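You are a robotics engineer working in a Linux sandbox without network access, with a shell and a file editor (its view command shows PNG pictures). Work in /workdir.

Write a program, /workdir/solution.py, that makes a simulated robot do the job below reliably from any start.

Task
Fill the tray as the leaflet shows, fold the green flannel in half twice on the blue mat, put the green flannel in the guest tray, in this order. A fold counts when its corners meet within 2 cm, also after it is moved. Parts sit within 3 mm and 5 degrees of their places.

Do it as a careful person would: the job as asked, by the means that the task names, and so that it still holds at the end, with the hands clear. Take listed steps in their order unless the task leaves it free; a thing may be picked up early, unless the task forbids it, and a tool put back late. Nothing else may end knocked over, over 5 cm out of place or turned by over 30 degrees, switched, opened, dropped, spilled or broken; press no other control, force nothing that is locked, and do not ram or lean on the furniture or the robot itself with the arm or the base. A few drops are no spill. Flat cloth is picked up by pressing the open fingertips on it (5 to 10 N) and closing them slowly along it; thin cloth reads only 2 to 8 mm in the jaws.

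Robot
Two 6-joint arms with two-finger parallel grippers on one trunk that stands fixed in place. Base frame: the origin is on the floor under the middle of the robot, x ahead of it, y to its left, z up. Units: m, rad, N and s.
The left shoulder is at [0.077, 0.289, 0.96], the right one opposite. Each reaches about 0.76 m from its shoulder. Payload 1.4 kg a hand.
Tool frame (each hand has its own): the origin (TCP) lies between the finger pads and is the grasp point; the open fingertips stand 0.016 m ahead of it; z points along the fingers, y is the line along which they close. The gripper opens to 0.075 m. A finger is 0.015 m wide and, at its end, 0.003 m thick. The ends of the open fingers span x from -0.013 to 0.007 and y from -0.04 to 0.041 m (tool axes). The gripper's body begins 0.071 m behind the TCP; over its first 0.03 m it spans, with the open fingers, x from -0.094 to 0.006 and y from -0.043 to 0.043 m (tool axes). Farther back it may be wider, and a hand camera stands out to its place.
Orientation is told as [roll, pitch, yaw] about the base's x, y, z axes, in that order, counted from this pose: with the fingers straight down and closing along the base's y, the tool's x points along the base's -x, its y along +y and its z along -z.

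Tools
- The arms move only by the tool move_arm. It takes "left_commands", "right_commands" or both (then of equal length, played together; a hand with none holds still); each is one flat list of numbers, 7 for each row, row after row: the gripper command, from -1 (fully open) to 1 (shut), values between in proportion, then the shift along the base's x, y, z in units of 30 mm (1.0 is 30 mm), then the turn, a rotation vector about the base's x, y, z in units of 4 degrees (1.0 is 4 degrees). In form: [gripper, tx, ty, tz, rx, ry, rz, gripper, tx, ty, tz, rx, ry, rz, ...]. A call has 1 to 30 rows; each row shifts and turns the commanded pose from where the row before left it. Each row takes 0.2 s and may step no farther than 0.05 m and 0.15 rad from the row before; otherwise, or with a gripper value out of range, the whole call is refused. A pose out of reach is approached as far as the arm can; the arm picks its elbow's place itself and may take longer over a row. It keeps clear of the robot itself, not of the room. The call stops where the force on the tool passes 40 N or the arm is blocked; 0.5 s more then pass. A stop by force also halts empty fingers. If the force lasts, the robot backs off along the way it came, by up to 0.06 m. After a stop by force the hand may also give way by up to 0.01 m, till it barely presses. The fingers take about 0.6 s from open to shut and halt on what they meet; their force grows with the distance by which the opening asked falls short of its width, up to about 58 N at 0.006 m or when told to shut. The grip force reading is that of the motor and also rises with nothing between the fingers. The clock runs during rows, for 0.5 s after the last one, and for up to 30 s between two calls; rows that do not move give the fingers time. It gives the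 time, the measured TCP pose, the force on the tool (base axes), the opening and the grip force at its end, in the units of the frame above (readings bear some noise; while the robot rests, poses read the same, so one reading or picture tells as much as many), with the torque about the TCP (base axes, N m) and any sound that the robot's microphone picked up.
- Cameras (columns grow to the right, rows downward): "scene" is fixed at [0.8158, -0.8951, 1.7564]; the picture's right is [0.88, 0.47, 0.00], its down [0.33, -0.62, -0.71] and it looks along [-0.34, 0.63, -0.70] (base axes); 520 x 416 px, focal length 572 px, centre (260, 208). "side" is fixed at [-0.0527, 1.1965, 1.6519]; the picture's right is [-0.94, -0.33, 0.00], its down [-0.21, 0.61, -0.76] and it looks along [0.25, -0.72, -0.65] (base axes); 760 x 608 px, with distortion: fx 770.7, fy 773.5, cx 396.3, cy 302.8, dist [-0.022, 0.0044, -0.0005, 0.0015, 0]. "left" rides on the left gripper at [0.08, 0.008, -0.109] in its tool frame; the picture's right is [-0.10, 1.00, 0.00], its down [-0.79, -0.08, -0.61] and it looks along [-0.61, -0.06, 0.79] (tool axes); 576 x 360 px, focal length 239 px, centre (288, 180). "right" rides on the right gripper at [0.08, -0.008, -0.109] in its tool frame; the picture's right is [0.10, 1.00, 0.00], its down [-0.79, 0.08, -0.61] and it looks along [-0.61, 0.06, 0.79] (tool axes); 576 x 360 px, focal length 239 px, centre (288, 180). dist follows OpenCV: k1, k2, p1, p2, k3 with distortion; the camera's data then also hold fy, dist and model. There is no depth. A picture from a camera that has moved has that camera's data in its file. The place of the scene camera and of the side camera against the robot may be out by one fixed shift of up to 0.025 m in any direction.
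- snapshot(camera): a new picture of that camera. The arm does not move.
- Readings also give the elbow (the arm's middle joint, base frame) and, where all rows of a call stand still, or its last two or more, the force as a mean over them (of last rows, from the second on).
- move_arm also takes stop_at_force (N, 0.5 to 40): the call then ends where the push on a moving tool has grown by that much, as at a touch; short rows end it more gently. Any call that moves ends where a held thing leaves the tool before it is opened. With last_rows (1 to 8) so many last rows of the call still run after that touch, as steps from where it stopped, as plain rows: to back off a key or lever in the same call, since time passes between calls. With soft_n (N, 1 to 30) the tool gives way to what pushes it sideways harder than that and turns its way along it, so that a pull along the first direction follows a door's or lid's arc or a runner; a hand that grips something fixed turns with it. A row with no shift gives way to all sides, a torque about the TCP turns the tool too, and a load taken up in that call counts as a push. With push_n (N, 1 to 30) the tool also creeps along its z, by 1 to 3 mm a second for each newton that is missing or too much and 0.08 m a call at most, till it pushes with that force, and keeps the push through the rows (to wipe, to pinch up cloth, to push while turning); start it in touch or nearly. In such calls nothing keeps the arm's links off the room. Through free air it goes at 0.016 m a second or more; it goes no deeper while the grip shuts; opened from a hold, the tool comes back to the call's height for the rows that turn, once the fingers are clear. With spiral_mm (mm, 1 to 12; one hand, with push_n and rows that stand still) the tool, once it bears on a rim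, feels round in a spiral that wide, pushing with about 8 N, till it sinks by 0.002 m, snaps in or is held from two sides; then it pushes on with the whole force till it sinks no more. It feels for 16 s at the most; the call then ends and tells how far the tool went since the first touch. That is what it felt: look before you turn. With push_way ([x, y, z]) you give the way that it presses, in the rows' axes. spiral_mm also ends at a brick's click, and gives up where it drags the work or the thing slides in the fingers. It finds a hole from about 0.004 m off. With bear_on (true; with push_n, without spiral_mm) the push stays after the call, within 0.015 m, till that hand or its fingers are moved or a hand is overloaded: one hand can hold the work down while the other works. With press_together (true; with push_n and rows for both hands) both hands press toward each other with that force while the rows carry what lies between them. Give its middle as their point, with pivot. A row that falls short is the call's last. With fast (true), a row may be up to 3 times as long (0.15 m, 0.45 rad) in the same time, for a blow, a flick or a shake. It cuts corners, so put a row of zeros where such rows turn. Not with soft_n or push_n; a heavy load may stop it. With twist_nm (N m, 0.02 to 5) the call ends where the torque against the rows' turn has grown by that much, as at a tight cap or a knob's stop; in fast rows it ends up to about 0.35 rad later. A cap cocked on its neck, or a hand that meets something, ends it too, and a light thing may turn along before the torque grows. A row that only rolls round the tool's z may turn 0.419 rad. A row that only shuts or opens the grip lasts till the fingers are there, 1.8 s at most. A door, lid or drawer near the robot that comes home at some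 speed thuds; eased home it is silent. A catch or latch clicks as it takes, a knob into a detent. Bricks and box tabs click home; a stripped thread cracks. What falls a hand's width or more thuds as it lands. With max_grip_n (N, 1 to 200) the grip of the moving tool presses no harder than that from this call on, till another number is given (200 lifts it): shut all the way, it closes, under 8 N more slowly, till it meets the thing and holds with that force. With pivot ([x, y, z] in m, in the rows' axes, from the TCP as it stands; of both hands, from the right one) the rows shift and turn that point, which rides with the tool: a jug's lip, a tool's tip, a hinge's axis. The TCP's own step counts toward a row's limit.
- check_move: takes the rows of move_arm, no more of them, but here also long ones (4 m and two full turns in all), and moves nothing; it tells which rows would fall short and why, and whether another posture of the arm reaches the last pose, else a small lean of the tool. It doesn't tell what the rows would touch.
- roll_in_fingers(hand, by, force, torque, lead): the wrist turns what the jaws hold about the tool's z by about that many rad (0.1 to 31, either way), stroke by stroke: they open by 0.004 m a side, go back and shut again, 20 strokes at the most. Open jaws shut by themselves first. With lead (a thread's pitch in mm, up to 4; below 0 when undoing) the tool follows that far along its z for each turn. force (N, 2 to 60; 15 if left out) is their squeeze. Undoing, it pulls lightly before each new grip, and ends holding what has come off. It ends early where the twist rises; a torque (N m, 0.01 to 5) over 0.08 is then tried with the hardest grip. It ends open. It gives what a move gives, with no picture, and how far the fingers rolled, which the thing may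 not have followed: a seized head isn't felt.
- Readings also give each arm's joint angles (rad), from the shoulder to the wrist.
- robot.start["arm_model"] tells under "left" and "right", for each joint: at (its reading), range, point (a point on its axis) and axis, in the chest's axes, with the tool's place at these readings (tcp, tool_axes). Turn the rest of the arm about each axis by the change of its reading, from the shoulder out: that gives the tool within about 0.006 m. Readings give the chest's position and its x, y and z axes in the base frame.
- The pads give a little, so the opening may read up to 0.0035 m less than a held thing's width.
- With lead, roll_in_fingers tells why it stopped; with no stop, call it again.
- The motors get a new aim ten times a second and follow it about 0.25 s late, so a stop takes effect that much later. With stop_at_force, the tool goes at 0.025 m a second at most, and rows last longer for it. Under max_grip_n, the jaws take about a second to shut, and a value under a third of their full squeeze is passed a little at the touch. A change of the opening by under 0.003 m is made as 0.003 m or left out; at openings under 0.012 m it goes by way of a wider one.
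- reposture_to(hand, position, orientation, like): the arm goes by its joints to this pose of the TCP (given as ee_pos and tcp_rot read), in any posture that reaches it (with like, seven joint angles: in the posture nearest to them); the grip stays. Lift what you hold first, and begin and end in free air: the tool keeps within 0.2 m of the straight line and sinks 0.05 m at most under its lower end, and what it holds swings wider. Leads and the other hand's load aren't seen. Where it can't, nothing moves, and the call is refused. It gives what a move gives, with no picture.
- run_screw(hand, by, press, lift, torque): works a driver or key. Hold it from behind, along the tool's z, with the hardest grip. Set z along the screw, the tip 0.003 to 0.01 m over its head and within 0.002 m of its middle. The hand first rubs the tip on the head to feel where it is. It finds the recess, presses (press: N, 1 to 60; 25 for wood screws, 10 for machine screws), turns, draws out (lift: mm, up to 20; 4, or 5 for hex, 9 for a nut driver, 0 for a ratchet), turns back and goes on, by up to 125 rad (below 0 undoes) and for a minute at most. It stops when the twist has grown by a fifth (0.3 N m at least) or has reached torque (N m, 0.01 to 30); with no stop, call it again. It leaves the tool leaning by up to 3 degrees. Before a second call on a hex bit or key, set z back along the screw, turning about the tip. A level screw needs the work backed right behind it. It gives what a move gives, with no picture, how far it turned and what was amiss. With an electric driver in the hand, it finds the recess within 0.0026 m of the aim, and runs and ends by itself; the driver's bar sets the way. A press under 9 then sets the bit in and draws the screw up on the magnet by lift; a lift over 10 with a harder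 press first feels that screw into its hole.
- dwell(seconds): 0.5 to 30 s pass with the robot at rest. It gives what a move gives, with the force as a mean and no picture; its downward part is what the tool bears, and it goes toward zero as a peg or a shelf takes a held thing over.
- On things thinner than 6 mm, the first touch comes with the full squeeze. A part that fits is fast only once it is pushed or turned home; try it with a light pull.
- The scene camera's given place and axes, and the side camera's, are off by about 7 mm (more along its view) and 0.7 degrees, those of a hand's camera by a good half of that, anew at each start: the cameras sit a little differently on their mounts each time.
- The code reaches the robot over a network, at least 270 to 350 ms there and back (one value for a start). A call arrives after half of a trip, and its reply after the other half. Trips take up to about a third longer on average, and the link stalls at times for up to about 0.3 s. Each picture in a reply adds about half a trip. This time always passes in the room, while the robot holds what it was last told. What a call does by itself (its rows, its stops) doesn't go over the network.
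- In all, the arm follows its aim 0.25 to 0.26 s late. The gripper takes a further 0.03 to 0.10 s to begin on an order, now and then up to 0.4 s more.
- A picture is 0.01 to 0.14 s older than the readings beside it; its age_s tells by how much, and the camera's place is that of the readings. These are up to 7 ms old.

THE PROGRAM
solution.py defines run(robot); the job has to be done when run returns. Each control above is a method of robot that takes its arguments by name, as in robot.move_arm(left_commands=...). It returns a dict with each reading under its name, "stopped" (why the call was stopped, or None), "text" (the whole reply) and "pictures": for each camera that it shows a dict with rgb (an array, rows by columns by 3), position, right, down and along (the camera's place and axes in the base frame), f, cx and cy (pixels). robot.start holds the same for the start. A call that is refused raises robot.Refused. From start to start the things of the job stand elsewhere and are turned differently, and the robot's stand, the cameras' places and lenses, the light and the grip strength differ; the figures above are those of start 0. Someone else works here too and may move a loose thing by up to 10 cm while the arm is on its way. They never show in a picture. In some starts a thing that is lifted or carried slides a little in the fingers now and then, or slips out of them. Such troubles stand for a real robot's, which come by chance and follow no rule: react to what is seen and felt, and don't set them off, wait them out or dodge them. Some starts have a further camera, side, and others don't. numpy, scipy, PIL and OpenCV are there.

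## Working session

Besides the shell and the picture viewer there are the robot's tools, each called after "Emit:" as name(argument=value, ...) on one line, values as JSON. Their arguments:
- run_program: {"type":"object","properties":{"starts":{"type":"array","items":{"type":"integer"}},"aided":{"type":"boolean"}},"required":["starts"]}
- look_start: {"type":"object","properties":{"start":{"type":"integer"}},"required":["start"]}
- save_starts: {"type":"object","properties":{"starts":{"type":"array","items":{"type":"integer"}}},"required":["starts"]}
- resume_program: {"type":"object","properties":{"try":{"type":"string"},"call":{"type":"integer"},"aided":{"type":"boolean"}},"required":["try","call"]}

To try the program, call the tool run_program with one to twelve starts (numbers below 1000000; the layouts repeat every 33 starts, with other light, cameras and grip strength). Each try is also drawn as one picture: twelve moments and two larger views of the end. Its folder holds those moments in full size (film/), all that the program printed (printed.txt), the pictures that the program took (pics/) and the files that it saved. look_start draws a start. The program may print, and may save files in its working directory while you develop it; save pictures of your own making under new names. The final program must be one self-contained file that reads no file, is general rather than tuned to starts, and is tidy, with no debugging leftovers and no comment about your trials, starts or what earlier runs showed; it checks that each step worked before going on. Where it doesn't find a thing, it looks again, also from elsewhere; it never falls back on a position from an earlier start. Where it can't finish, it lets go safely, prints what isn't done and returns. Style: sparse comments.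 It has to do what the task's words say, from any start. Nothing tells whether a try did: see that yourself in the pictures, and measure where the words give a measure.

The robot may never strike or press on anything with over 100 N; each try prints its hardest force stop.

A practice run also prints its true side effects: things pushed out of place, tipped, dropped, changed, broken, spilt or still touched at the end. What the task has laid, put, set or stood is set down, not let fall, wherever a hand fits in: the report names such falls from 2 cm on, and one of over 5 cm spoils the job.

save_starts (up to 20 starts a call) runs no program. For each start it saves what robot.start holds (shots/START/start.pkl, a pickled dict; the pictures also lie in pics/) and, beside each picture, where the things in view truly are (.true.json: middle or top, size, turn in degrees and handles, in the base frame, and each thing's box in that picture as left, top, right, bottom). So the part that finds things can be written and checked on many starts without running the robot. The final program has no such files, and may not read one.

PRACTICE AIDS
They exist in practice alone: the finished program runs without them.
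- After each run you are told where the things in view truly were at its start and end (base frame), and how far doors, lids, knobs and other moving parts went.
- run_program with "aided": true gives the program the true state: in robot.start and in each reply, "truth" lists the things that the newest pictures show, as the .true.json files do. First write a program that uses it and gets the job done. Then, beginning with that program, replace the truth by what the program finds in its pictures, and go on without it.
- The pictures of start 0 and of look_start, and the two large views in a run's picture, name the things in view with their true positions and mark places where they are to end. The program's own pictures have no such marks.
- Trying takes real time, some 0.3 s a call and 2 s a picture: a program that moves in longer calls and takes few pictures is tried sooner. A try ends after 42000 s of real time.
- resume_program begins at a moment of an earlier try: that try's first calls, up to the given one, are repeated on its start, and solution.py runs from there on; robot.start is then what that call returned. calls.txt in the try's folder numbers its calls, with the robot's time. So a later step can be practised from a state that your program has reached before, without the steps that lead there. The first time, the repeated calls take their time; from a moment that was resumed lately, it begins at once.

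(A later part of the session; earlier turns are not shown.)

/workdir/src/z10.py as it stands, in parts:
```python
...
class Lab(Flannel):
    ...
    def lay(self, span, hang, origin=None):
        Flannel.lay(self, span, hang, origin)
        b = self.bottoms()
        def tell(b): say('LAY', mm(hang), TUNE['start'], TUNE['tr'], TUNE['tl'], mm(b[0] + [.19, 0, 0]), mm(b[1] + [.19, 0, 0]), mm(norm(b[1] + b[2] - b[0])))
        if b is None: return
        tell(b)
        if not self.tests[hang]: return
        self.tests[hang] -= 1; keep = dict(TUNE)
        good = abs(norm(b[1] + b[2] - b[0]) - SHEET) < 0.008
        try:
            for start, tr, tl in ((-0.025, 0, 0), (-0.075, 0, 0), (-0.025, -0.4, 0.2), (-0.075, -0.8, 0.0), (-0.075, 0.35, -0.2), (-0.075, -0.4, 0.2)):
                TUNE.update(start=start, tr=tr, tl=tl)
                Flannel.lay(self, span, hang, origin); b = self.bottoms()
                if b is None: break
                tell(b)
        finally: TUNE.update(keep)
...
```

```bash
cd /workdir && sed -i 's/(-0.075, 0, 0), (-0.025, -0.4, 0.2), (-0.075, -0.8, 0.0), (-0.075, 0.35, -0.2)/(-0.065, 0, 0), (-0.025, -0.4, 0.2), (-0.075, -0.8, 0.0), (-0.04, 0.35, -0.2)/' src/z10.py && ./mk.sh setup parts plan outline cloth z0 z10 dev && cat src/cam.py | sed -n 1,135p
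```

```text
2470 solution.py


# ---------------------------------------------------------------- pictures

def sample(image, uv):
    flat = np.clip(uv, -9e3, 9e3).astype(np.float32).reshape(-1, 2)
    grid = np.resize(flat, (len(flat) // 1024 + 1, 1024, 2))
    out = cv2.remap(image, grid, None, cv2.INTER_LINEAR, borderMode=cv2.BORDER_REPLICATE)
    return out.reshape(-1, *image.shape[2:])[:len(flat)].reshape(uv.shape[:-1] + image.shape[2:])


def slopes(image, blur):
    soft = cv2.GaussianBlur(image, (0, 0), blur)
    return np.dstack([cv2.Sobel(soft, -1, 1, 0), cv2.Sobel(soft, -1, 0, 1)]) / 8


def across(image, uv, normals, reach):
    """Profiles of an image across edge points, in quarter pixels, and their offsets."""
    offsets = np.arange(-reach - 1.5, reach + 1.51, 0.25)
    along = normals[:, ::-1] * [1, -1]
    line = uv[:, None] + offsets[:, None] * normals[:, None]
    return sum(sample(image, line + k * along[:, None]) for k in (-1, 0, 1)) / 3, offsets


def rises(profiles):
    return 4 * ndimage.gaussian_filter1d(profiles, 2.5, axis=1, order=1)


def peaks(strength, offsets):
    """Where along each profile the strength peaks, and how high; 0 if it does so at an end."""
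    strength, offsets = strength[:, 5:-5], offsets[5:-5]
    best = strength.argmax(1)
    i = np.clip(best, 1, len(offsets) - 2)
    a, b, c = (strength[np.arange(len(i)), i + k] for k in (-1, 0, 1))
    return offsets[i] + 0.125 * np.clip((a - c) / np.minimum(a - 2 * b + c, -1e-9), -1, 1), b * (best == i)


class View:
    def __init__(self, picture):
        self.rgb = np.ascontiguousarray(picture['rgb'], np.uint8)
        self.focal = np.array([picture['f'], picture.get('fy', picture['f'])], float)
        self.centre = np.array([picture['cx'], picture['cy']], float) - 0.5
        if np.any(picture.get('dist', 0)):
            K = np.vstack([np.c_[np.diag(self.focal), self.centre], UP])
            self.rgb = cv2.undistort(self.rgb, K, np.array(picture['dist'], float))
        axes = np.array([picture['right'], picture['down'], picture['along']]).T
        self.given = self.pose = np.array(picture['position'], float), Rot.from_matrix(axes).as_matrix()
        self.colour = self.rgb.astype(np.float32) + 4
        self.light = self.colour[..., 0] + self.colour[..., 1]
        self.blue = (self.colour[..., 2] - self.colour[..., 0]) / (1.5 * np.percentile(self.colour[::4, ::4], 75))
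        self.free = np.ones(self.rgb.shape[:2], np.uint8)
        self.hues, self.maps = None, {}

    def lens(self):
        """A copy without the pixels."""
        bare = copy.copy(self)
        bare.rgb = bare.colour = bare.light = bare.blue = bare.free = bare.hues = bare.maps = None
        return bare

    def local(self, points, pose=None):
        p, R = pose or self.pose
        return (np.asarray(points) - p) @ R

    def project(self, points, pose=None):
        c = self.local(points, pose)
        return c[..., :2] / np.maximum(c[..., 2:], 1e-3) * self.focal + self.centre

    def rays(self, uv):
        xy = (np.asarray(uv, float) - self.centre) / self.focal
        return np.concatenate([xy, np.ones_like(xy[..., :1])], -1) @ self.pose[1].T

    def on_plane(self, uv, z):
        d = self.rays(uv)
        return self.pose[0] + d * ((z - self.pose[0][2]) / np.minimum(d[..., 2:], -1e-6))

    def sees(self, uv, border=3):
        h, w = self.free.shape
        u, v = np.moveaxis(np.round(np.clip(uv, -9e3, 9e3)).astype(int), -1, 0)
        inside = (u >= border) & (u < w - border) & (v >= border) & (v < h - border)
        return inside & (self.free[np.clip(v, 0, h - 1), np.clip(u, 0, w - 1)] > 0)

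    def normals(self, points, tangents, pose=None):
        t = unit(self.project(points + 1e-4 * tangents, pose) - self.project(points, pose))
        return t[:, ::-1] * [-1, 1]

    def pull(self, points, normals, pose=None):
        """How far points move along their picture normals per metre that they move in the room."""
        c = self.local(points, pose)
        n = normals * self.focal / c[:, 2:]
        return np.c_[n, -(n * c[:, :2]).sum(1) / c[:, 2]] @ (pose or self.pose)[1].T

    def hull(self, points, pose=None, grow=0):
        mask = np.zeros_like(self.free)
        corners = cv2.convexHull(np.round(np.clip(self.project(points, pose), -3e3, 3e3) * 8).astype(np.int32))
        cv2.fillConvexPoly(mask, corners, 1, shift=3)
        if grow:
            cv2.polylines(mask, [corners], True, 1, 2 * grow, shift=3)
        return mask > 0

    def mask_gripper(self, mount, opening):
        for side in (-1, 1):
            slices = finger_corners(opening, side)
            for pair in zip(slices, slices[1:]):
                self.free[self.hull(np.vstack(pair), mount, 2)] = 0
        body = list(itertools.product((-0.095, 0.008), (-0.046, 0.046), (-0.058, -0.1)))
        self.free[self.hull(body, mount, 2)] = 0


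# Edges of the open fingers as their camera sees them, in mm in the tool's frame.
FINGER_EDGES = np.array([
    [5.1, -39.8, 15.8, 5.1, -44.5, -10.8], [5.3, -44.2, -10.9, 5.6, -59.4, -47.8], [-6.5, -37.2, 15.4, 2.3, -37.5, 16.2],
    [-44.7, -38.8, -27.8, -4.9, -36.7, 16.7], [5.5, 38.6, 15.9, -3.7, 38.1, 14.7], [-5.2, 37.6, 15.8, -52.6, 40.5, -37.2],
    [5.1, 45.7, -11.1, 5.0, 41.0, 15.7], [5.5, 62.8, -53.2, 5.3, 45.4, -11.2], [5.2, -38.4, 15.1, 7.1, -40.3, 14.1],
    [5.8, 41.1, 15.3, 4.3, 38.4, 15.7], [11.9, -56.3, -55.6, 3.6, -61.8, -67.6], [7.7, 61.3, -60.0, 7.5, 61.1, -53.9]]) / 1000


def fit_mount(views, mount):
    """The camera's true pose in the tool's frame, from the outline of the open fingers."""
    view, image = views[0], np.mean([v.light for v in views], 0)
    spans = [(e[:3], e[3:], np.linspace(0.15, 0.85, max(3, int(norm(e[3:] - e[:3]) / 0.003)))) for e in FINGER_EDGES]
    points = np.vstack([a + shares[:, None] * (b - a) for a, b, shares in spans])
    normals = view.normals(points, np.vstack([np.tile(unit(b - a), (len(shares), 1)) for a, b, shares in spans]), mount)
    shifts = np.array(list(itertools.product(np.arange(-0.011, 0.0111, 0.001), repeat=3)))
    slope = sample(slopes(np.sqrt(image), 2), view.project(points[::2] - shifts[:, None], mount))
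    twist = np.r_[shifts[np.clip((slope * normals[::2]).sum(-1), -0.15, 0.35).sum(1).argmax()], 0, 0, 0]
    prior = np.diag(0.2 / np.repeat([0.004, 0.004], 3) ** 2)
    for reach in (4, 4, 3, 3, 2, 2, 2):
        pose = nudged(mount, twist)
        profiles, offsets = across(image, view.project(points, pose), normals, reach)
        miss, strength = peaks(rises(profiles), offsets)
        weight = (strength > 10) / (1 + (miss / (0.2 * reach)) ** 2)
        pull = view.pull(points, normals, pose)
        J = -np.c_[pull, cross(points - pose[0], pull)]
        twist = twist + np.linalg.solve(J.T * weight @ J + prior, J.T @ (weight * miss) - prior @ twist)
    return nudged(mount, twist)
```

```bash
cd /workdir && ls && wc -l solution.py src/*.py
```

```text
__pycache__
mk.sh
pics
runs
shots
solution.py
src
src_v1
src_v2
src_v3
src_v4
src_v5
start0
tools
twin
v
  2470 solution.py
   135 src/cam.py
   484 src/cloth.py
    58 src/dev.py
   418 src/fill.py
   242 src/kin.py
   147 src/outline.py
    38 src/p1.py
    32 src/p2.py
   354 src/parts.py
   186 src/plan.py
    25 src/q0.py
     5 src/q1.py
    20 src/q2.py
    13 src/q3.py
   367 src/rig.py
    30 src/setup.py
   278 src/world.py
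    16 src/x1.py
    40 src/x2.py
   180 src/x3.py
    18 src/x3b.py
    42 src/x4.py
    25 src/x5.py
    21 src/x6.py
    24 src/x7.py
    45 src/x_base.py
    62 src/y0.py
    43 src/y1.py
    23 src/y2.py
    34 src/y3.py
    35 src/z0.py
    42 src/z1.py
   154 src/z10.py
    20 src/z2.py
    25 src/z3.py
    40 src/z4.py
    45 src/z5.py
   147 src/z6.py
    24 src/z7.py
    61 src/z8.py
    65 src/z9.py
  6533 total
```

```bash
cd /workdir && cat src/cloth.py
```

```text
# ---------------------------------------------------------------- handling the flannel

ACROSS = np.pi / 2
AHEAD, LEFT = np.array([1.0, 0.0]), np.array([0.0, 1.0])
TRAIL_WAY = towards(0.9)
LEAST_LEAN = {'left': 0.0, 'right': 0.35}
SLIDE = 0.007
FOUR_LAYERS = 0.0098


class Flannel:
    def __init__(self, rig):
        self.rig = rig
        self.left, self.right = rig.arms['left'], rig.arms['right']
        self.mat_corner = rig.world.mat[:2] - MAT_HALF
        self.station = self.choose_station()
        self.folds = 0
        self.loose = None
        self.tried = []

    def choose_station(self):
        """Where the near right corner is to lie: well on the mat, yet within the right arm's reach."""
        for share in np.linspace(1, 0, 11):
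            roomy = np.maximum(self.mat_corner + [0.06, 0.052], [0.295, 0.15])
            tight = np.maximum(self.mat_corner + [0.02, 0.012], [0.295, 0.1])
            spot = tight + share * (roomy - tight)
            if self.pinch_pose(self.right, spot + 0.03, ACROSS, most=0.62):
                break
        return spot

    def floor(self, xy):
        return float(floor_at(xy, self.rig.world.tray))

    def level(self, xy, heading):
        """Whether a pinch there stays on the table or on the floor of the bay."""
        spots = xy + np.array(list(itertools.product((-0.01, 0.01), np.linspace(-0.032, 0.032, 9)))) @ rz(heading)[:2, :2].T
        floors = floor_at(spots, self.rig.world.tray)
        return floors.min() == floors.max() < TABLE + TRAY_HIGH and spots[:, 0].min() > self.mat_corner[0] - 0.02

    def pinch_pose(self, arm, xy, heading, top=0.005, most=0.77, roll=0.0, width=0.06):
        if not self.level(xy, heading):
            return None
        tip = at(xy - SLIDE * towards(heading) * (arm is self.right), self.floor(xy) + top)
        pose = arm.leaning(tip_pose(tip, rz(heading) @ rx(-roll) @ DOWN), heading, most, 0.06, LEAST_LEAN[arm.hand])
        if not pose or not arm.reaches(shifted(pose, 0.03 * UP), 0.02) or robot_distance(carry(pose, [0.085, 0, -0.117])) < 0.045:
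            return None
        alone = arm is self.right and not self.holds(self.left)
        return pose if self.rig.clearance(arm, [arm.joints_for(pose)], width, floor=0, alone=alone) > 0.003 else None

    def pinch_along(self, arm, xy, way, top=0.005, stray=1.5):
        """A pose that closes as nearly along that way as the arm can, or None."""
        for off in sorted(np.linspace(-stray, stray, 17), key=abs):
            for heading in sorted(wrap(bearing(way) + off + np.array([ACROSS, -ACROSS])), key=lambda h: abs(wrap(h - 1.0))):
                pose = self.pinch_pose(arm, xy, heading, top)
                if pose:
                    return pose
        return None

    def hold(self, arm, tip, heading, toward=None):
        for back in np.arange(0, 1, 0.05) * np.sign(heading - facing(arm.hand, tip)):
            pose = arm.leaning(tip_pose(tip, tool_rot(heading - back, 0)), toward, least=LEAST_LEAN[arm.hand])
            if pose:
                return pose
        raise Trouble(f'the {arm.hand} arm cannot hold the flannel there')

    def rolled(self, arm, tip, heading, roll):
        """A pose that tilts the pinched ridge about its own length."""
        for lean in np.arange(LEAST_LEAN[arm.hand], 1.2, 0.025):
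            pose = tip_pose(tip, rz(heading) @ rx(-roll) @ ry(-lean) @ DOWN)
            if arm.reaches(pose, 0.04):
                return pose
        raise Trouble(f'the {arm.hand} arm cannot hold the flannel there')

    def has_room(self, arm, poses, opening=None):
        return self.rig.clearance(arm, list(map(arm.joints_for, poses)), opening, TABLE - 0.01, alone=True) > 0.002

    def glide(self, paths, pace, **options):
        for arm, poses in paths.items():
            if not self.has_room(arm, poses):
                raise Trouble(f'the {arm.hand} hand has no room')
        return self.rig.follow({arm.hand: poses for arm, poses in paths.items()}, pace, **options)

    @staticmethod
    def holds(arm):
        return arm.grip > 0.99 and 0.0007 < arm.opening < 0.035

    def check_hold(self, *arms):
        if not all(map(self.holds, arms)):
            raise Trouble('the flannel is not in the fingers')

    def hover(self, arm, pose, width):
        if pose is None:
            raise Trouble(f'the {arm.hand} hand cannot pinch the flannel where it lies')
        if arm is self.right:
            self.make_way()
        if not self.rig.travel(arm, arm.leaning(shifted(pose, 0.07 * UP)) or pose, opening=width):
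            raise Trouble(f'the {arm.hand} hand was stopped on its way')

    def pinch(self, poses, force=7.0, shift=np.zeros(3)):
        """From hovering, press the open fingertips on the cloth and close them slowly."""
        rig = self.rig
        if not rig.follow({arm.hand: [shifted(pose, 0.03 * UP), shifted(pose, 0.014 * UP)] for arm, pose in poses.items()}, 0.02):
            raise Trouble('the fingers were stopped above the flannel')
        presses = {arm: 0.7 * at(pose[0] - arm.pose[0], 0) - (0.003 + force * arm.give(pose)) * UP for arm, pose in poses.items()}
        rig.follow({arm.hand: [shifted(pose, presses[arm])] for arm, pose in poses.items()}, 0.01, rest=1)
        if not self.jaws(poses, 0, 10, shift):
            self.jaws(poses, 0, 1)
        rig.follow({arm.hand: [shifted(pose, shift + 0.012 * UP)] for arm, pose in poses.items()}, 0.02)
        self.check_hold(*poses)

    def take(self, arm, pose, width=0.058, **options):
        self.hover(arm, pose, width)
        self.pinch({arm: pose}, **options)

    def jaws(self, arms, width, rows, shift=np.zeros(3)):
        return self.rig.send({arm.hand: [shifted(arm.aim, shift * (k + 1) / rows) for k in range(rows)] for arm in arms},
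                             {arm.hand: 1 - 2 * np.linspace(arm.opening, width, rows + 1)[1:].clip(0, JAW) / JAW for arm in arms})

    def move(self, tips, headings=None, pace=0.03, toward=None, **options):
        """Take the fingertips through these points, leaning as little as they may; headings are those at the end."""
        chains = {arm: np.array([tip_of(arm.aimed())] + list(points)) for arm, points in tips.items()}
        counts = np.maximum(1, np.ceil(np.max([norm(np.diff(c, axis=0)) for c in chains.values()], 0) / 0.03)).astype(int)
        paths = {}
        for arm, points in chains.items():
            R = arm.aimed()[1]
            upright = turn(cross(R[:, 2], -UP) * np.arccos(min(-R[2, 2], 1)) / max(norm(R[:2, 2]), 1e-9)) @ R
            first = bearing(-upright[:, 0])
            steps = [a + (b - a) * (k + 1) / n for a, b, n in zip(points, points[1:], counts) for k in range(n)]
            turns = np.linspace(first, (headings or {}).get(arm, first), len(steps) + 1)[1:]
            off = turn_vec(R @ self.hold(arm, points[0], first, toward)[1].T)
            paths[arm] = []
            for k, (tip, heading) in enumerate(zip(steps, turns)):
                pose = self.hold(arm, tip, heading, toward)
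                eased = tip_pose(tip, turn(off * max(0, 1 - (k + 1) / 4)) @ pose[1])
                paths[arm].append(eased if arm.reaches(eased, 0.01) else pose)
        return self.glide(paths, pace, **options)

    def carry(self, tips, *arguments, **options):
        arrived = self.move(tips, *arguments, **options)
        self.check_hold(*tips)
        if not arrived:
            raise Trouble('the hands were stopped with the flannel')

    def let_go(self, *arms, width=0.05):
        self.jaws(arms, width, 4)
        self.rise(*arms)

    def rise(self, *arms):
        self.rig.follow({arm.hand: [arm.leaning(shifted(arm.aimed(), 0.07 * UP), margin=0.0) or arm.aimed()] for arm in arms}, 0.025)

    def overlook(self, y, ahead=0.0, heading=ACROSS):
        for more in np.arange(0, 0.2, 0.04):
            with contextlib.suppress(Trouble):
                pose = self.hold(self.left, [max(self.mat_corner[0] + 0.08 + ahead, 0.3), y + more, TABLE + 0.26], heading)
                if self.rig.clearance(self.left, [self.left.joints_for(pose)], JAW) > 0.015:
                    return self.rig.travel(self.left, pose, opening=JAW)
        return False

    def make_way(self):
        """Take the empty left hand out of the right one's part of the mat."""
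        if not self.holds(self.left) and tip_of(self.left.aimed())[1] < self.station[1] + 0.24:
            self.overlook(self.station[1] + 0.3)

    def survey(self, height=0.005, rows=(0.25, 0.11), more=False):
        """The flannel's outline; with more, it is looked at from further places if part of it is out of sight."""
        def from_above(*place):
            self.overlook(*place)
            return self.rig.look(self.left)

        views = [from_above(self.station[1] + y) for y in rows] + [from_above(self.station[1] + rows[-1], -0.04, 0.0)]
        outline = Outline(self.rig.world, views, height)
        for y, ahead in ((0.0, 0.06), (0.4, 0.06), (-0.15, 0.0)):
            if more and (not outline.found or outline.hidden.mean() > 0.03):
                views.append(from_above(self.mat_corner[1] + y, ahead))
                outline = Outline(self.rig.world, views, height)
        if not outline.found:
            raise Trouble('the flannel is not to be seen')
        return outline

    def both(self, path, span, headings=None, origin=None, **options):
        """Carry both hands side by side; the path gives how far ahead of the station and how high."""
        x, y = self.station + [0, 0.03] if origin is None else origin
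        self.carry({arm: [[x + ahead, y + aside, TABLE + z] for ahead, z in path]
                    for arm, aside in ((self.right, 0), (self.left, span))}, headings, **options)

    # ---- spreading

    def pick(self, corners, top_layer=False, most=JAW):
        """Pinch the first of these places that the left hand reaches; of too many layers, the top one."""
        left = self.left
        for corner in corners:
            rim = self.pinch_along(left, corner.tip + (0.022 if corner.square else 0.016) * corner.inward, corner.inward)
            inner = self.pinch_along(left, corner.tip + 0.052 * corner.inward, corner.inward, 0.005 + 0.006 * 2 ** self.folds - 0.003, 0.8)
            if rim and not top_layer:
                self.take(left, rim)
                note('picked', self, corner.tip - self.station, corner.square)
                if not inner or left.opening < most:
                    return
                self.let_go(left, width=0.058)
            elif not inner:
                continue
            self.take(left, inner, force=5.0, shift=TUNE['ease'] * UP)
            note('picked top', self, corner.tip - self.station, corner.square)
            return
        raise Trouble('the flannel lies out of reach')

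    def lay_tail(self, start):
        """Let the flannel hang from the left hand, set its lowest part down there and draw it out."""
        left = self.left
        tip = tip_of(left.aimed())
        way = towards(np.arccos(min((self.rig.world.mat[0] + 0.155 - start[0]) / 0.39, TRAIL_WAY[0])))
        path = [at(start + along * way, TABLE + z) for along, z in ((0.0, 0.43), (0.01, 0.385), (0.36, 0.06), (0.39, 0.025))]
        self.carry({left: [tip + 0.08 * UP, at((tip + path[0]) / 2, TABLE + 0.38), path[0]]}, {left: bearing(way) - ACROSS}, pace=0.04, rest=2)
        self.folds, self.loose = 0, None
        self.carry({left: path[1:]})

    def see_tail(self):
        """The places to pinch at the end of what the left hand has drawn out, the outermost first."""
        views, grips = [], []
        for along in (0.05, 0.15):
            with contextlib.suppress(Trouble):
                views.append(self.rig.inspect(self.right, at(self.station + along * TRAIL_WAY, TABLE), 0.28))
            outline = Outline(self.rig.world, views, near=self.station)
            if outline.found:
                end = Corner(outline, (outline.points @ TRAIL_WAY).argmin())
                grips = [c for c in outline.grips(lambda spot: -spot @ TRAIL_WAY) if (c.tip - end.tip) @ TRAIL_WAY < 0.025] or [end]
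                if end.seen:
                    break
        if not grips:
            raise Trouble('the flannel is not to be seen')
        return grips

    def take_tail(self, outline):
        """Trail the flannel by one end after another, till the right hand can take a single corner at the other end."""
        left, right = self.left, self.right

        def merit(spot):
            if self.loose is not None:
                return -2 * norm(spot - self.loose)
            return norm(spot - outline.centre) - 0.1 * sum(norm(spot - other) < 0.05 for other in self.tried[-3:])

        grips = outline.grips(merit)
        self.tried += [c.tip for c in grips[:1]]
        for attempt in range(5):
            self.pick(grips, self.folds > 0, FOUR_LAYERS)
            start = self.station
            for _ in range(3):
                self.lay_tail(start)
                grips = self.see_tail()
                tail = grips[0]
                long = norm(tip_of(left.pose)[:2] - tail.tip) > 0.33 - 0.01 * attempt
                pose = tail.seen and self.pinch_along(right, tail.tip + 0.022 * tail.inward, tail.inward)
                note('kite', self, norm(tip_of(left.pose)[:2] - tail.tip), tail.tip - self.station, tail.square, bool(pose))
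                if pose or not long and self.level(tail.tip, 0.0):
                    break
                self.rig.park(right)
                start = np.maximum(start + np.clip(self.station - tail.tip, -0.08, 0.08), self.station - 0.05)
            if pose and long:
                self.carry({left: [tip_of(left.aimed()) - at(0.04 * TRAIL_WAY, 0)]})
                self.take(right, pose)
                note('corner taken', self)
                if right.opening < 0.0074:
                    return
                self.let_go(right)
            self.rig.park(right)
            self.let_go(left)
        raise Trouble('no corner of the flannel came free')

    def lay(self, span, hang, origin=None):
        """Let the cloth hang from both hands, then draw it onto the mat so that its lowest part stays behind."""
        start, headings = TUNE['start'], {self.left: ACROSS + TUNE['tl'], self.right: ACROSS + TUNE['tr']}
        self.both([(0.08, 0.22), (0.08, 0.325), (start, 0.32)], span, headings, origin, rest=3)
        note('stretched', self, span, tip_of(self.left.pose)[1] - tip_of(self.right.pose)[1])
        self.folds, self.loose = 0, None
        self.both([(start, hang + 0.012), (start + 0.03, hang - 0.008), (0.07, hang - 0.026)], span, None, origin, pace=0.025)
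        self.both([(0.19, hang - 0.15)], span, dict.fromkeys(headings, ACROSS), origin, pace=0.025)

    def trail(self, span):
        self.lay(span, 0.26)
        self.put_down(self.left)

    def put_down(self, arm):
        if arm is self.right:
            self.make_way()
        x, y, _ = tip_of(arm.aimed())
        for ahead in np.arange(0.08 if arm is self.left else 0.04, -0.12, -0.02):
            with contextlib.suppress(Trouble):
                if self.has_room(arm, [self.hold(arm, [x + ahead, y, TABLE + 0.016], ACROSS)]):
                    break
        self.carry({arm: [[x + ahead, y, TABLE + 0.022]]}, {arm: ACROSS})
        self.let_go(arm)

    def spread(self, outline):
        """Keep one corner in the right hand and change the left hand's, till the two are neighbours and lay the flannel out."""
        right = self.right
        self.take_tail(outline)
        for attempt in range(5):
            self.trail(0.228 if attempt else 0.275)
            outline = self.survey()
            note('trailed', self, bool(outline.near_edge()), outline.area / SHEET ** 2)
            grips = [c for c in outline.grips(lambda spot: -spot[0]) if c.square and norm(at(c.tip, TABLE) - tip_of(right.pose)) > 0.15]
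            if outline.near_edge() or not grips or attempt == 4:
                break
            self.pick(grips)
        self.put_down(right)
        self.rig.park(right)
        return outline

    def recover(self):
        """Lay down whatever is held, on the mat, and clear the hands."""
        left, right = self.left, self.right
        with contextlib.suppress(Trouble):
            if self.holds(left) and self.holds(right):
                self.trail(np.clip(norm(tip_of(left.pose) - tip_of(right.pose)), 0.21, 0.27))
        with contextlib.suppress(Trouble):
            if self.holds(left) and not self.holds(right) and tip_of(left.pose)[2] > TABLE + 0.035:
                self.free_hand(right)
                self.rig.park(right)
                self.lay_tail(self.station)
        for arm in (left, right):
            for spot in self.station + np.array([[0.12, 0.06], [0.05, 0.04], [0.0, 0.02]]) + 0.2 * LEFT * (arm is left):
                with contextlib.suppress(Trouble):
                    if self.holds(arm) and tip_of(arm.pose)[2] > TABLE + 0.035:
                        self.make_way()
                        self.carry({arm: [at(spot, TABLE + 0.025)]})
            self.free_hand(arm)
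        self.rig.park(right)

    def free_hand(self, arm):
        if arm.grip > -0.3 or tip_of(arm.pose)[2] < TABLE + 0.06:
            self.let_go(arm)

    # ---- folding

    def corner_pinch(self, arm, corner):
        """A pinch at a near corner that closes across the near edge."""
        ahead, inward = (corner.first, corner.second) if arm is self.right else (corner.second, corner.first)
        return self.pinch_along(arm, corner.tip + 0.018 * ahead + 0.013 * inward, -left_of(inward) * SIDE[arm.hand], stray=0.4)

    def hand_over(self, corner):
        """Pull a corner to where the right hand reaches it."""
        self.pick([corner])
        tip = tip_of(self.left.aimed())
        self.carry({self.left: [at(spot, TABLE + z) for spot, z in ((tip, 0.04), (self.station + 0.025, 0.04), (self.station + 0.03, 0.016))]})
        self.let_go(self.left)

    def take_near_corners(self, corners):
        corners = {self.left: corners[1], self.right: corners[0]}
        poses = {arm: self.corner_pinch(arm, corner) for arm, corner in corners.items()}
        for arm, pose in poses.items():
            self.hover(arm, all(poses.values()) and pose or None, 0.055)
        for arm, rough in corners.items():
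            corner = Outline(self.rig.world, [self.rig.look(arm)], near=rough.tip).corner_near(rough.tip, rough.inward, 0.02)
            poses[arm] = corner and self.corner_pinch(arm, corner) or poses[arm]
        self.pinch(poses)
        note('near taken', self)
        if max(arm.opening for arm in poses) > 0.007:
            raise Trouble('a corner is doubled')

    def laid_corners(self, spots, within):
        """Each hand's camera finds the corner that lies below its own."""
        corners = [Outline(self.rig.world, [self.rig.look(arm)], near=spot).corner_near(spot, AHEAD + side * LEFT, within)
                   for arm, spot, side in zip((self.right, self.left), spots, (1, -1))]
        note('laid', self, [c and c.tip for c in corners])
        if None in corners or abs(norm(corners[0].tip - corners[1].tip) - SHEET) > 0.015:
            return None
        return np.array([c.tip for c in corners])

    def fold_once(self, corners):
        """Lift the near edge, lay the far half down first, and bring the held corners back onto the others."""
        self.take_near_corners(corners)
        arms, span = (self.right, self.left), SHEET - 0.028
        origin = np.array([max(self.mat_corner[0] + 0.035, 0.31), self.station[1] + 0.025])
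        self.both([(0.08, 0.12)], span, dict.fromkeys(arms, ACROSS), origin)
        for _ in range(4):
            self.lay(span, 0.285, origin)
            self.both([(0.17, 0.11), (0.1, 0.095)], span, None, origin, pace=0.025)
            below = self.laid_corners(origin + [[0.015, -0.015], [0.015, span + 0.014]], 0.06)
            if below is not None and abs(below[0, 0] - below[1, 0]) < 0.04:
                short = max(self.mat_corner[0] + 0.005, 0.302) - below[0, 0]
                if short < 0:
                    break
                origin = origin + (short + 0.012) * AHEAD
        else:
            raise Trouble('the lower half does not lie flat')
        along = unit(below[1] - below[0])
        ahead = -left_of(along)
        spots = below + np.outer([TUNE['xr'], TUNE['xl']], ahead) + np.outer([0.013 + TUNE['yr'], -0.013 + TUNE['yl']], along)

        sags = np.zeros((2, 3))

        def glide(*path):
            self.glide({arm: [self.rolled(arm, at(spot + more * ahead, TABLE + z) - sag, bearing(along), TUNE['roll']) for more, z in path]
                        for arm, spot, sag in zip(arms, spots, sags)}, 0.015)

        glide((0.02, 0.055), (0.012, 0.04))
        sags = np.array([tip_of(arm.pose) - tip_of(arm.aimed()) for arm in arms]).clip(-0.008, 0.008)
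        glide((0, TUNE['z']))
        self.check_hold(*arms)
        note('down', self, [tip_of(arm.pose) - at(spot, TABLE) for arm, spot in zip(arms, spots)], sags)
        self.folds, self.loose = 1, below[1]
        self.jaws(arms, TUNE['open'], 4)
        glide((-0.035, TUNE['z'] + 0.008), (-0.04, TUNE['z'] + 0.026))
        self.rise(*arms)
        return below

    def fold_again(self, quad):
        """Turn the strip's left end over onto its right end."""
        left, rig = self.left, self.rig
        ahead = unit(quad[1] - quad[0] + quad[2] - quad[3])
        along = unit(quad[0] - quad[3])
        heading = bearing(left_of(along))
        spot = quad[3] + 0.07 * unit(quad[2] - quad[3]) + (TUNE['w2'] / 2 - 0.01) * along
        self.take(left, self.pinch_pose(left, spot, heading, roll=TUNE['roll2']), TUNE['w2'], shift=at((TUNE['w2'] / 2 - 0.004) * along, 0))
        note('end taken', self)

        def poses(origin, path, eased=0.0):
            return [self.rolled(left, at(origin + y * along, TABLE + z), heading, eased - roll) for y, z, roll in path]

        self.glide({left: poses(spot, ((0.026, 0.025, 0), (0.04, 0.065, 0.2), (0.08, 0.1, 0.5)))}, 0.02)
        self.check_hold(left)
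        view = rig.inspect(self.right, at(quad[0] + 0.03 * ahead, TABLE), 0.25)
        rig.park(self.right)
        corner = self.follow_corner(view, quad[0], -along, ahead)
        note('still corner', self, corner, corner - quad[0])
        end = corner + 0.065 * left_of(along) - TUNE['y2'] * along
        for eased in np.arange(0, 0.41, 0.08):
            down = poses(end, ((-0.107, 0.115, 0.8), (-0.052, 0.095, 1.0), (-0.012, 0.06, 1.05), (0, 0.036, 1.05)), eased)
            away = poses(end, ((0.028, 0.036, 0.95), (0.062, 0.045 + 0.03 * eased, 0.85), (0.07, 0.11, 0.5)), eased)
            if self.has_room(left, down + away, 0.035):
                break
        self.glide({left: down}, 0.018)
        self.check_hold(left)
        note('down2', self, tip_of(left.pose) - at(end, TABLE), eased)
        self.folds, self.loose = 2, corner
        self.jaws([left], 0.035, 4)
        self.glide({left: away}, 0.012)

    def follow_corner(self, view, corner, along, ahead):
        """Where the two edges that met near this corner meet now."""
        outline = Outline(self.rig.world, [view], 0.008, near=corner)
        points = outline.points - corner if outline.found else np.zeros((0, 2))
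        u, v = points @ along, points @ ahead
        ends, sides = u[(u < 0.04) & (v > 0.015) & (v < 0.06)], v[(v < 0.03) & (u > 0.03) & (u < 0.08)]
        if min(len(ends), len(sides)) < 10:
            raise Trouble('the strip has shifted')
        return corner + np.median(ends) * along + np.median(sides) * ahead

    def stow(self, quad):
        """Lift the folded flannel by its near edge and trail it into the tray's bay, from right to left."""
        left, tray = self.left, self.rig.world.tray
        ahead = unit(quad[1] - quad[0] + quad[2] - quad[3])
        spot = quad[0] + TUNE['d3'] * unit(quad[3] - quad[0]) + 0.026 * ahead
        self.take(left, self.pinch_pose(left, spot, bearing(left_of(ahead)), 0.011, roll=0.2), JAW, force=8.0, shift=at(0.03 * ahead, 0))
        note('packet taken', self)
        self.carry({left: [at(spot + x * ahead, TABLE + z) for x, z in ((0.03, 0.045), (0.06, 0.12), (0.08, 0.18))]}, pace=0.02)
        path = ((-0.088, 0.175), (-0.088, 0.135), (-0.045, 0.115), (0.005, 0.065), (0.02, 0.04), (0.024, 0.022))
        points = carry(flat_pose(tray), [(BAY[0] + TUNE['d3'] - 0.072, y - 0.006, BAY_FLOOR + z) for y, z in path])
        self.carry({left: points[:1]}, {left: tray[2]}, pace=0.025, rest=2)
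        note('over bay', self)
        self.loose = carry(flat_pose(tray), at(BAY + [-0.08, 0.08], 0))[:2]
        self.carry({left: points[1:]}, pace=0.015)
        self.let_go(left, width=0.06)

    # ---- checking

    def peek(self, arms, target, heading, tilt):
        """A close look from that side, as slanting as the arms allow up to that tilt; None if they cannot."""
        for slant, distance in itertools.product(np.arange(tilt, max(tilt - 0.5, 0) - 0.01, -0.15), (0.17, 0.2, 0.24)):
            ray = at(np.sin(slant) * towards(heading), -np.cos(slant))
            for arm, lean, swerve in itertools.product(arms, np.arange(0, 1.1, 0.1), (0, 0.5, -0.5, 1.0, -1.0)):
                z = tool_rot(facing(arm.hand, target) + swerve, lean)[:, 2]
                if not 0.15 < np.arccos(z @ ray) < 0.9:
                    continue
                x = -unit(ray - (ray @ z) * z)
                R = np.column_stack([x, cross(z, x), z])
                pose = target - distance * ray - R @ [0.08, 0.008 * SIDE[arm.hand], -0.109], R
                if arm.reaches(pose, 0.05) and tip_of(pose)[2] > TABLE + 0.065 and self.rig.clearance(arm, [arm.joints_for(pose)], JAW) > 0.022:
                    with contextlib.suppress(Trouble):
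                        if self.rig.travel(arm, pose, JAW):
                            return self.rig.look(arm)
        return None
```

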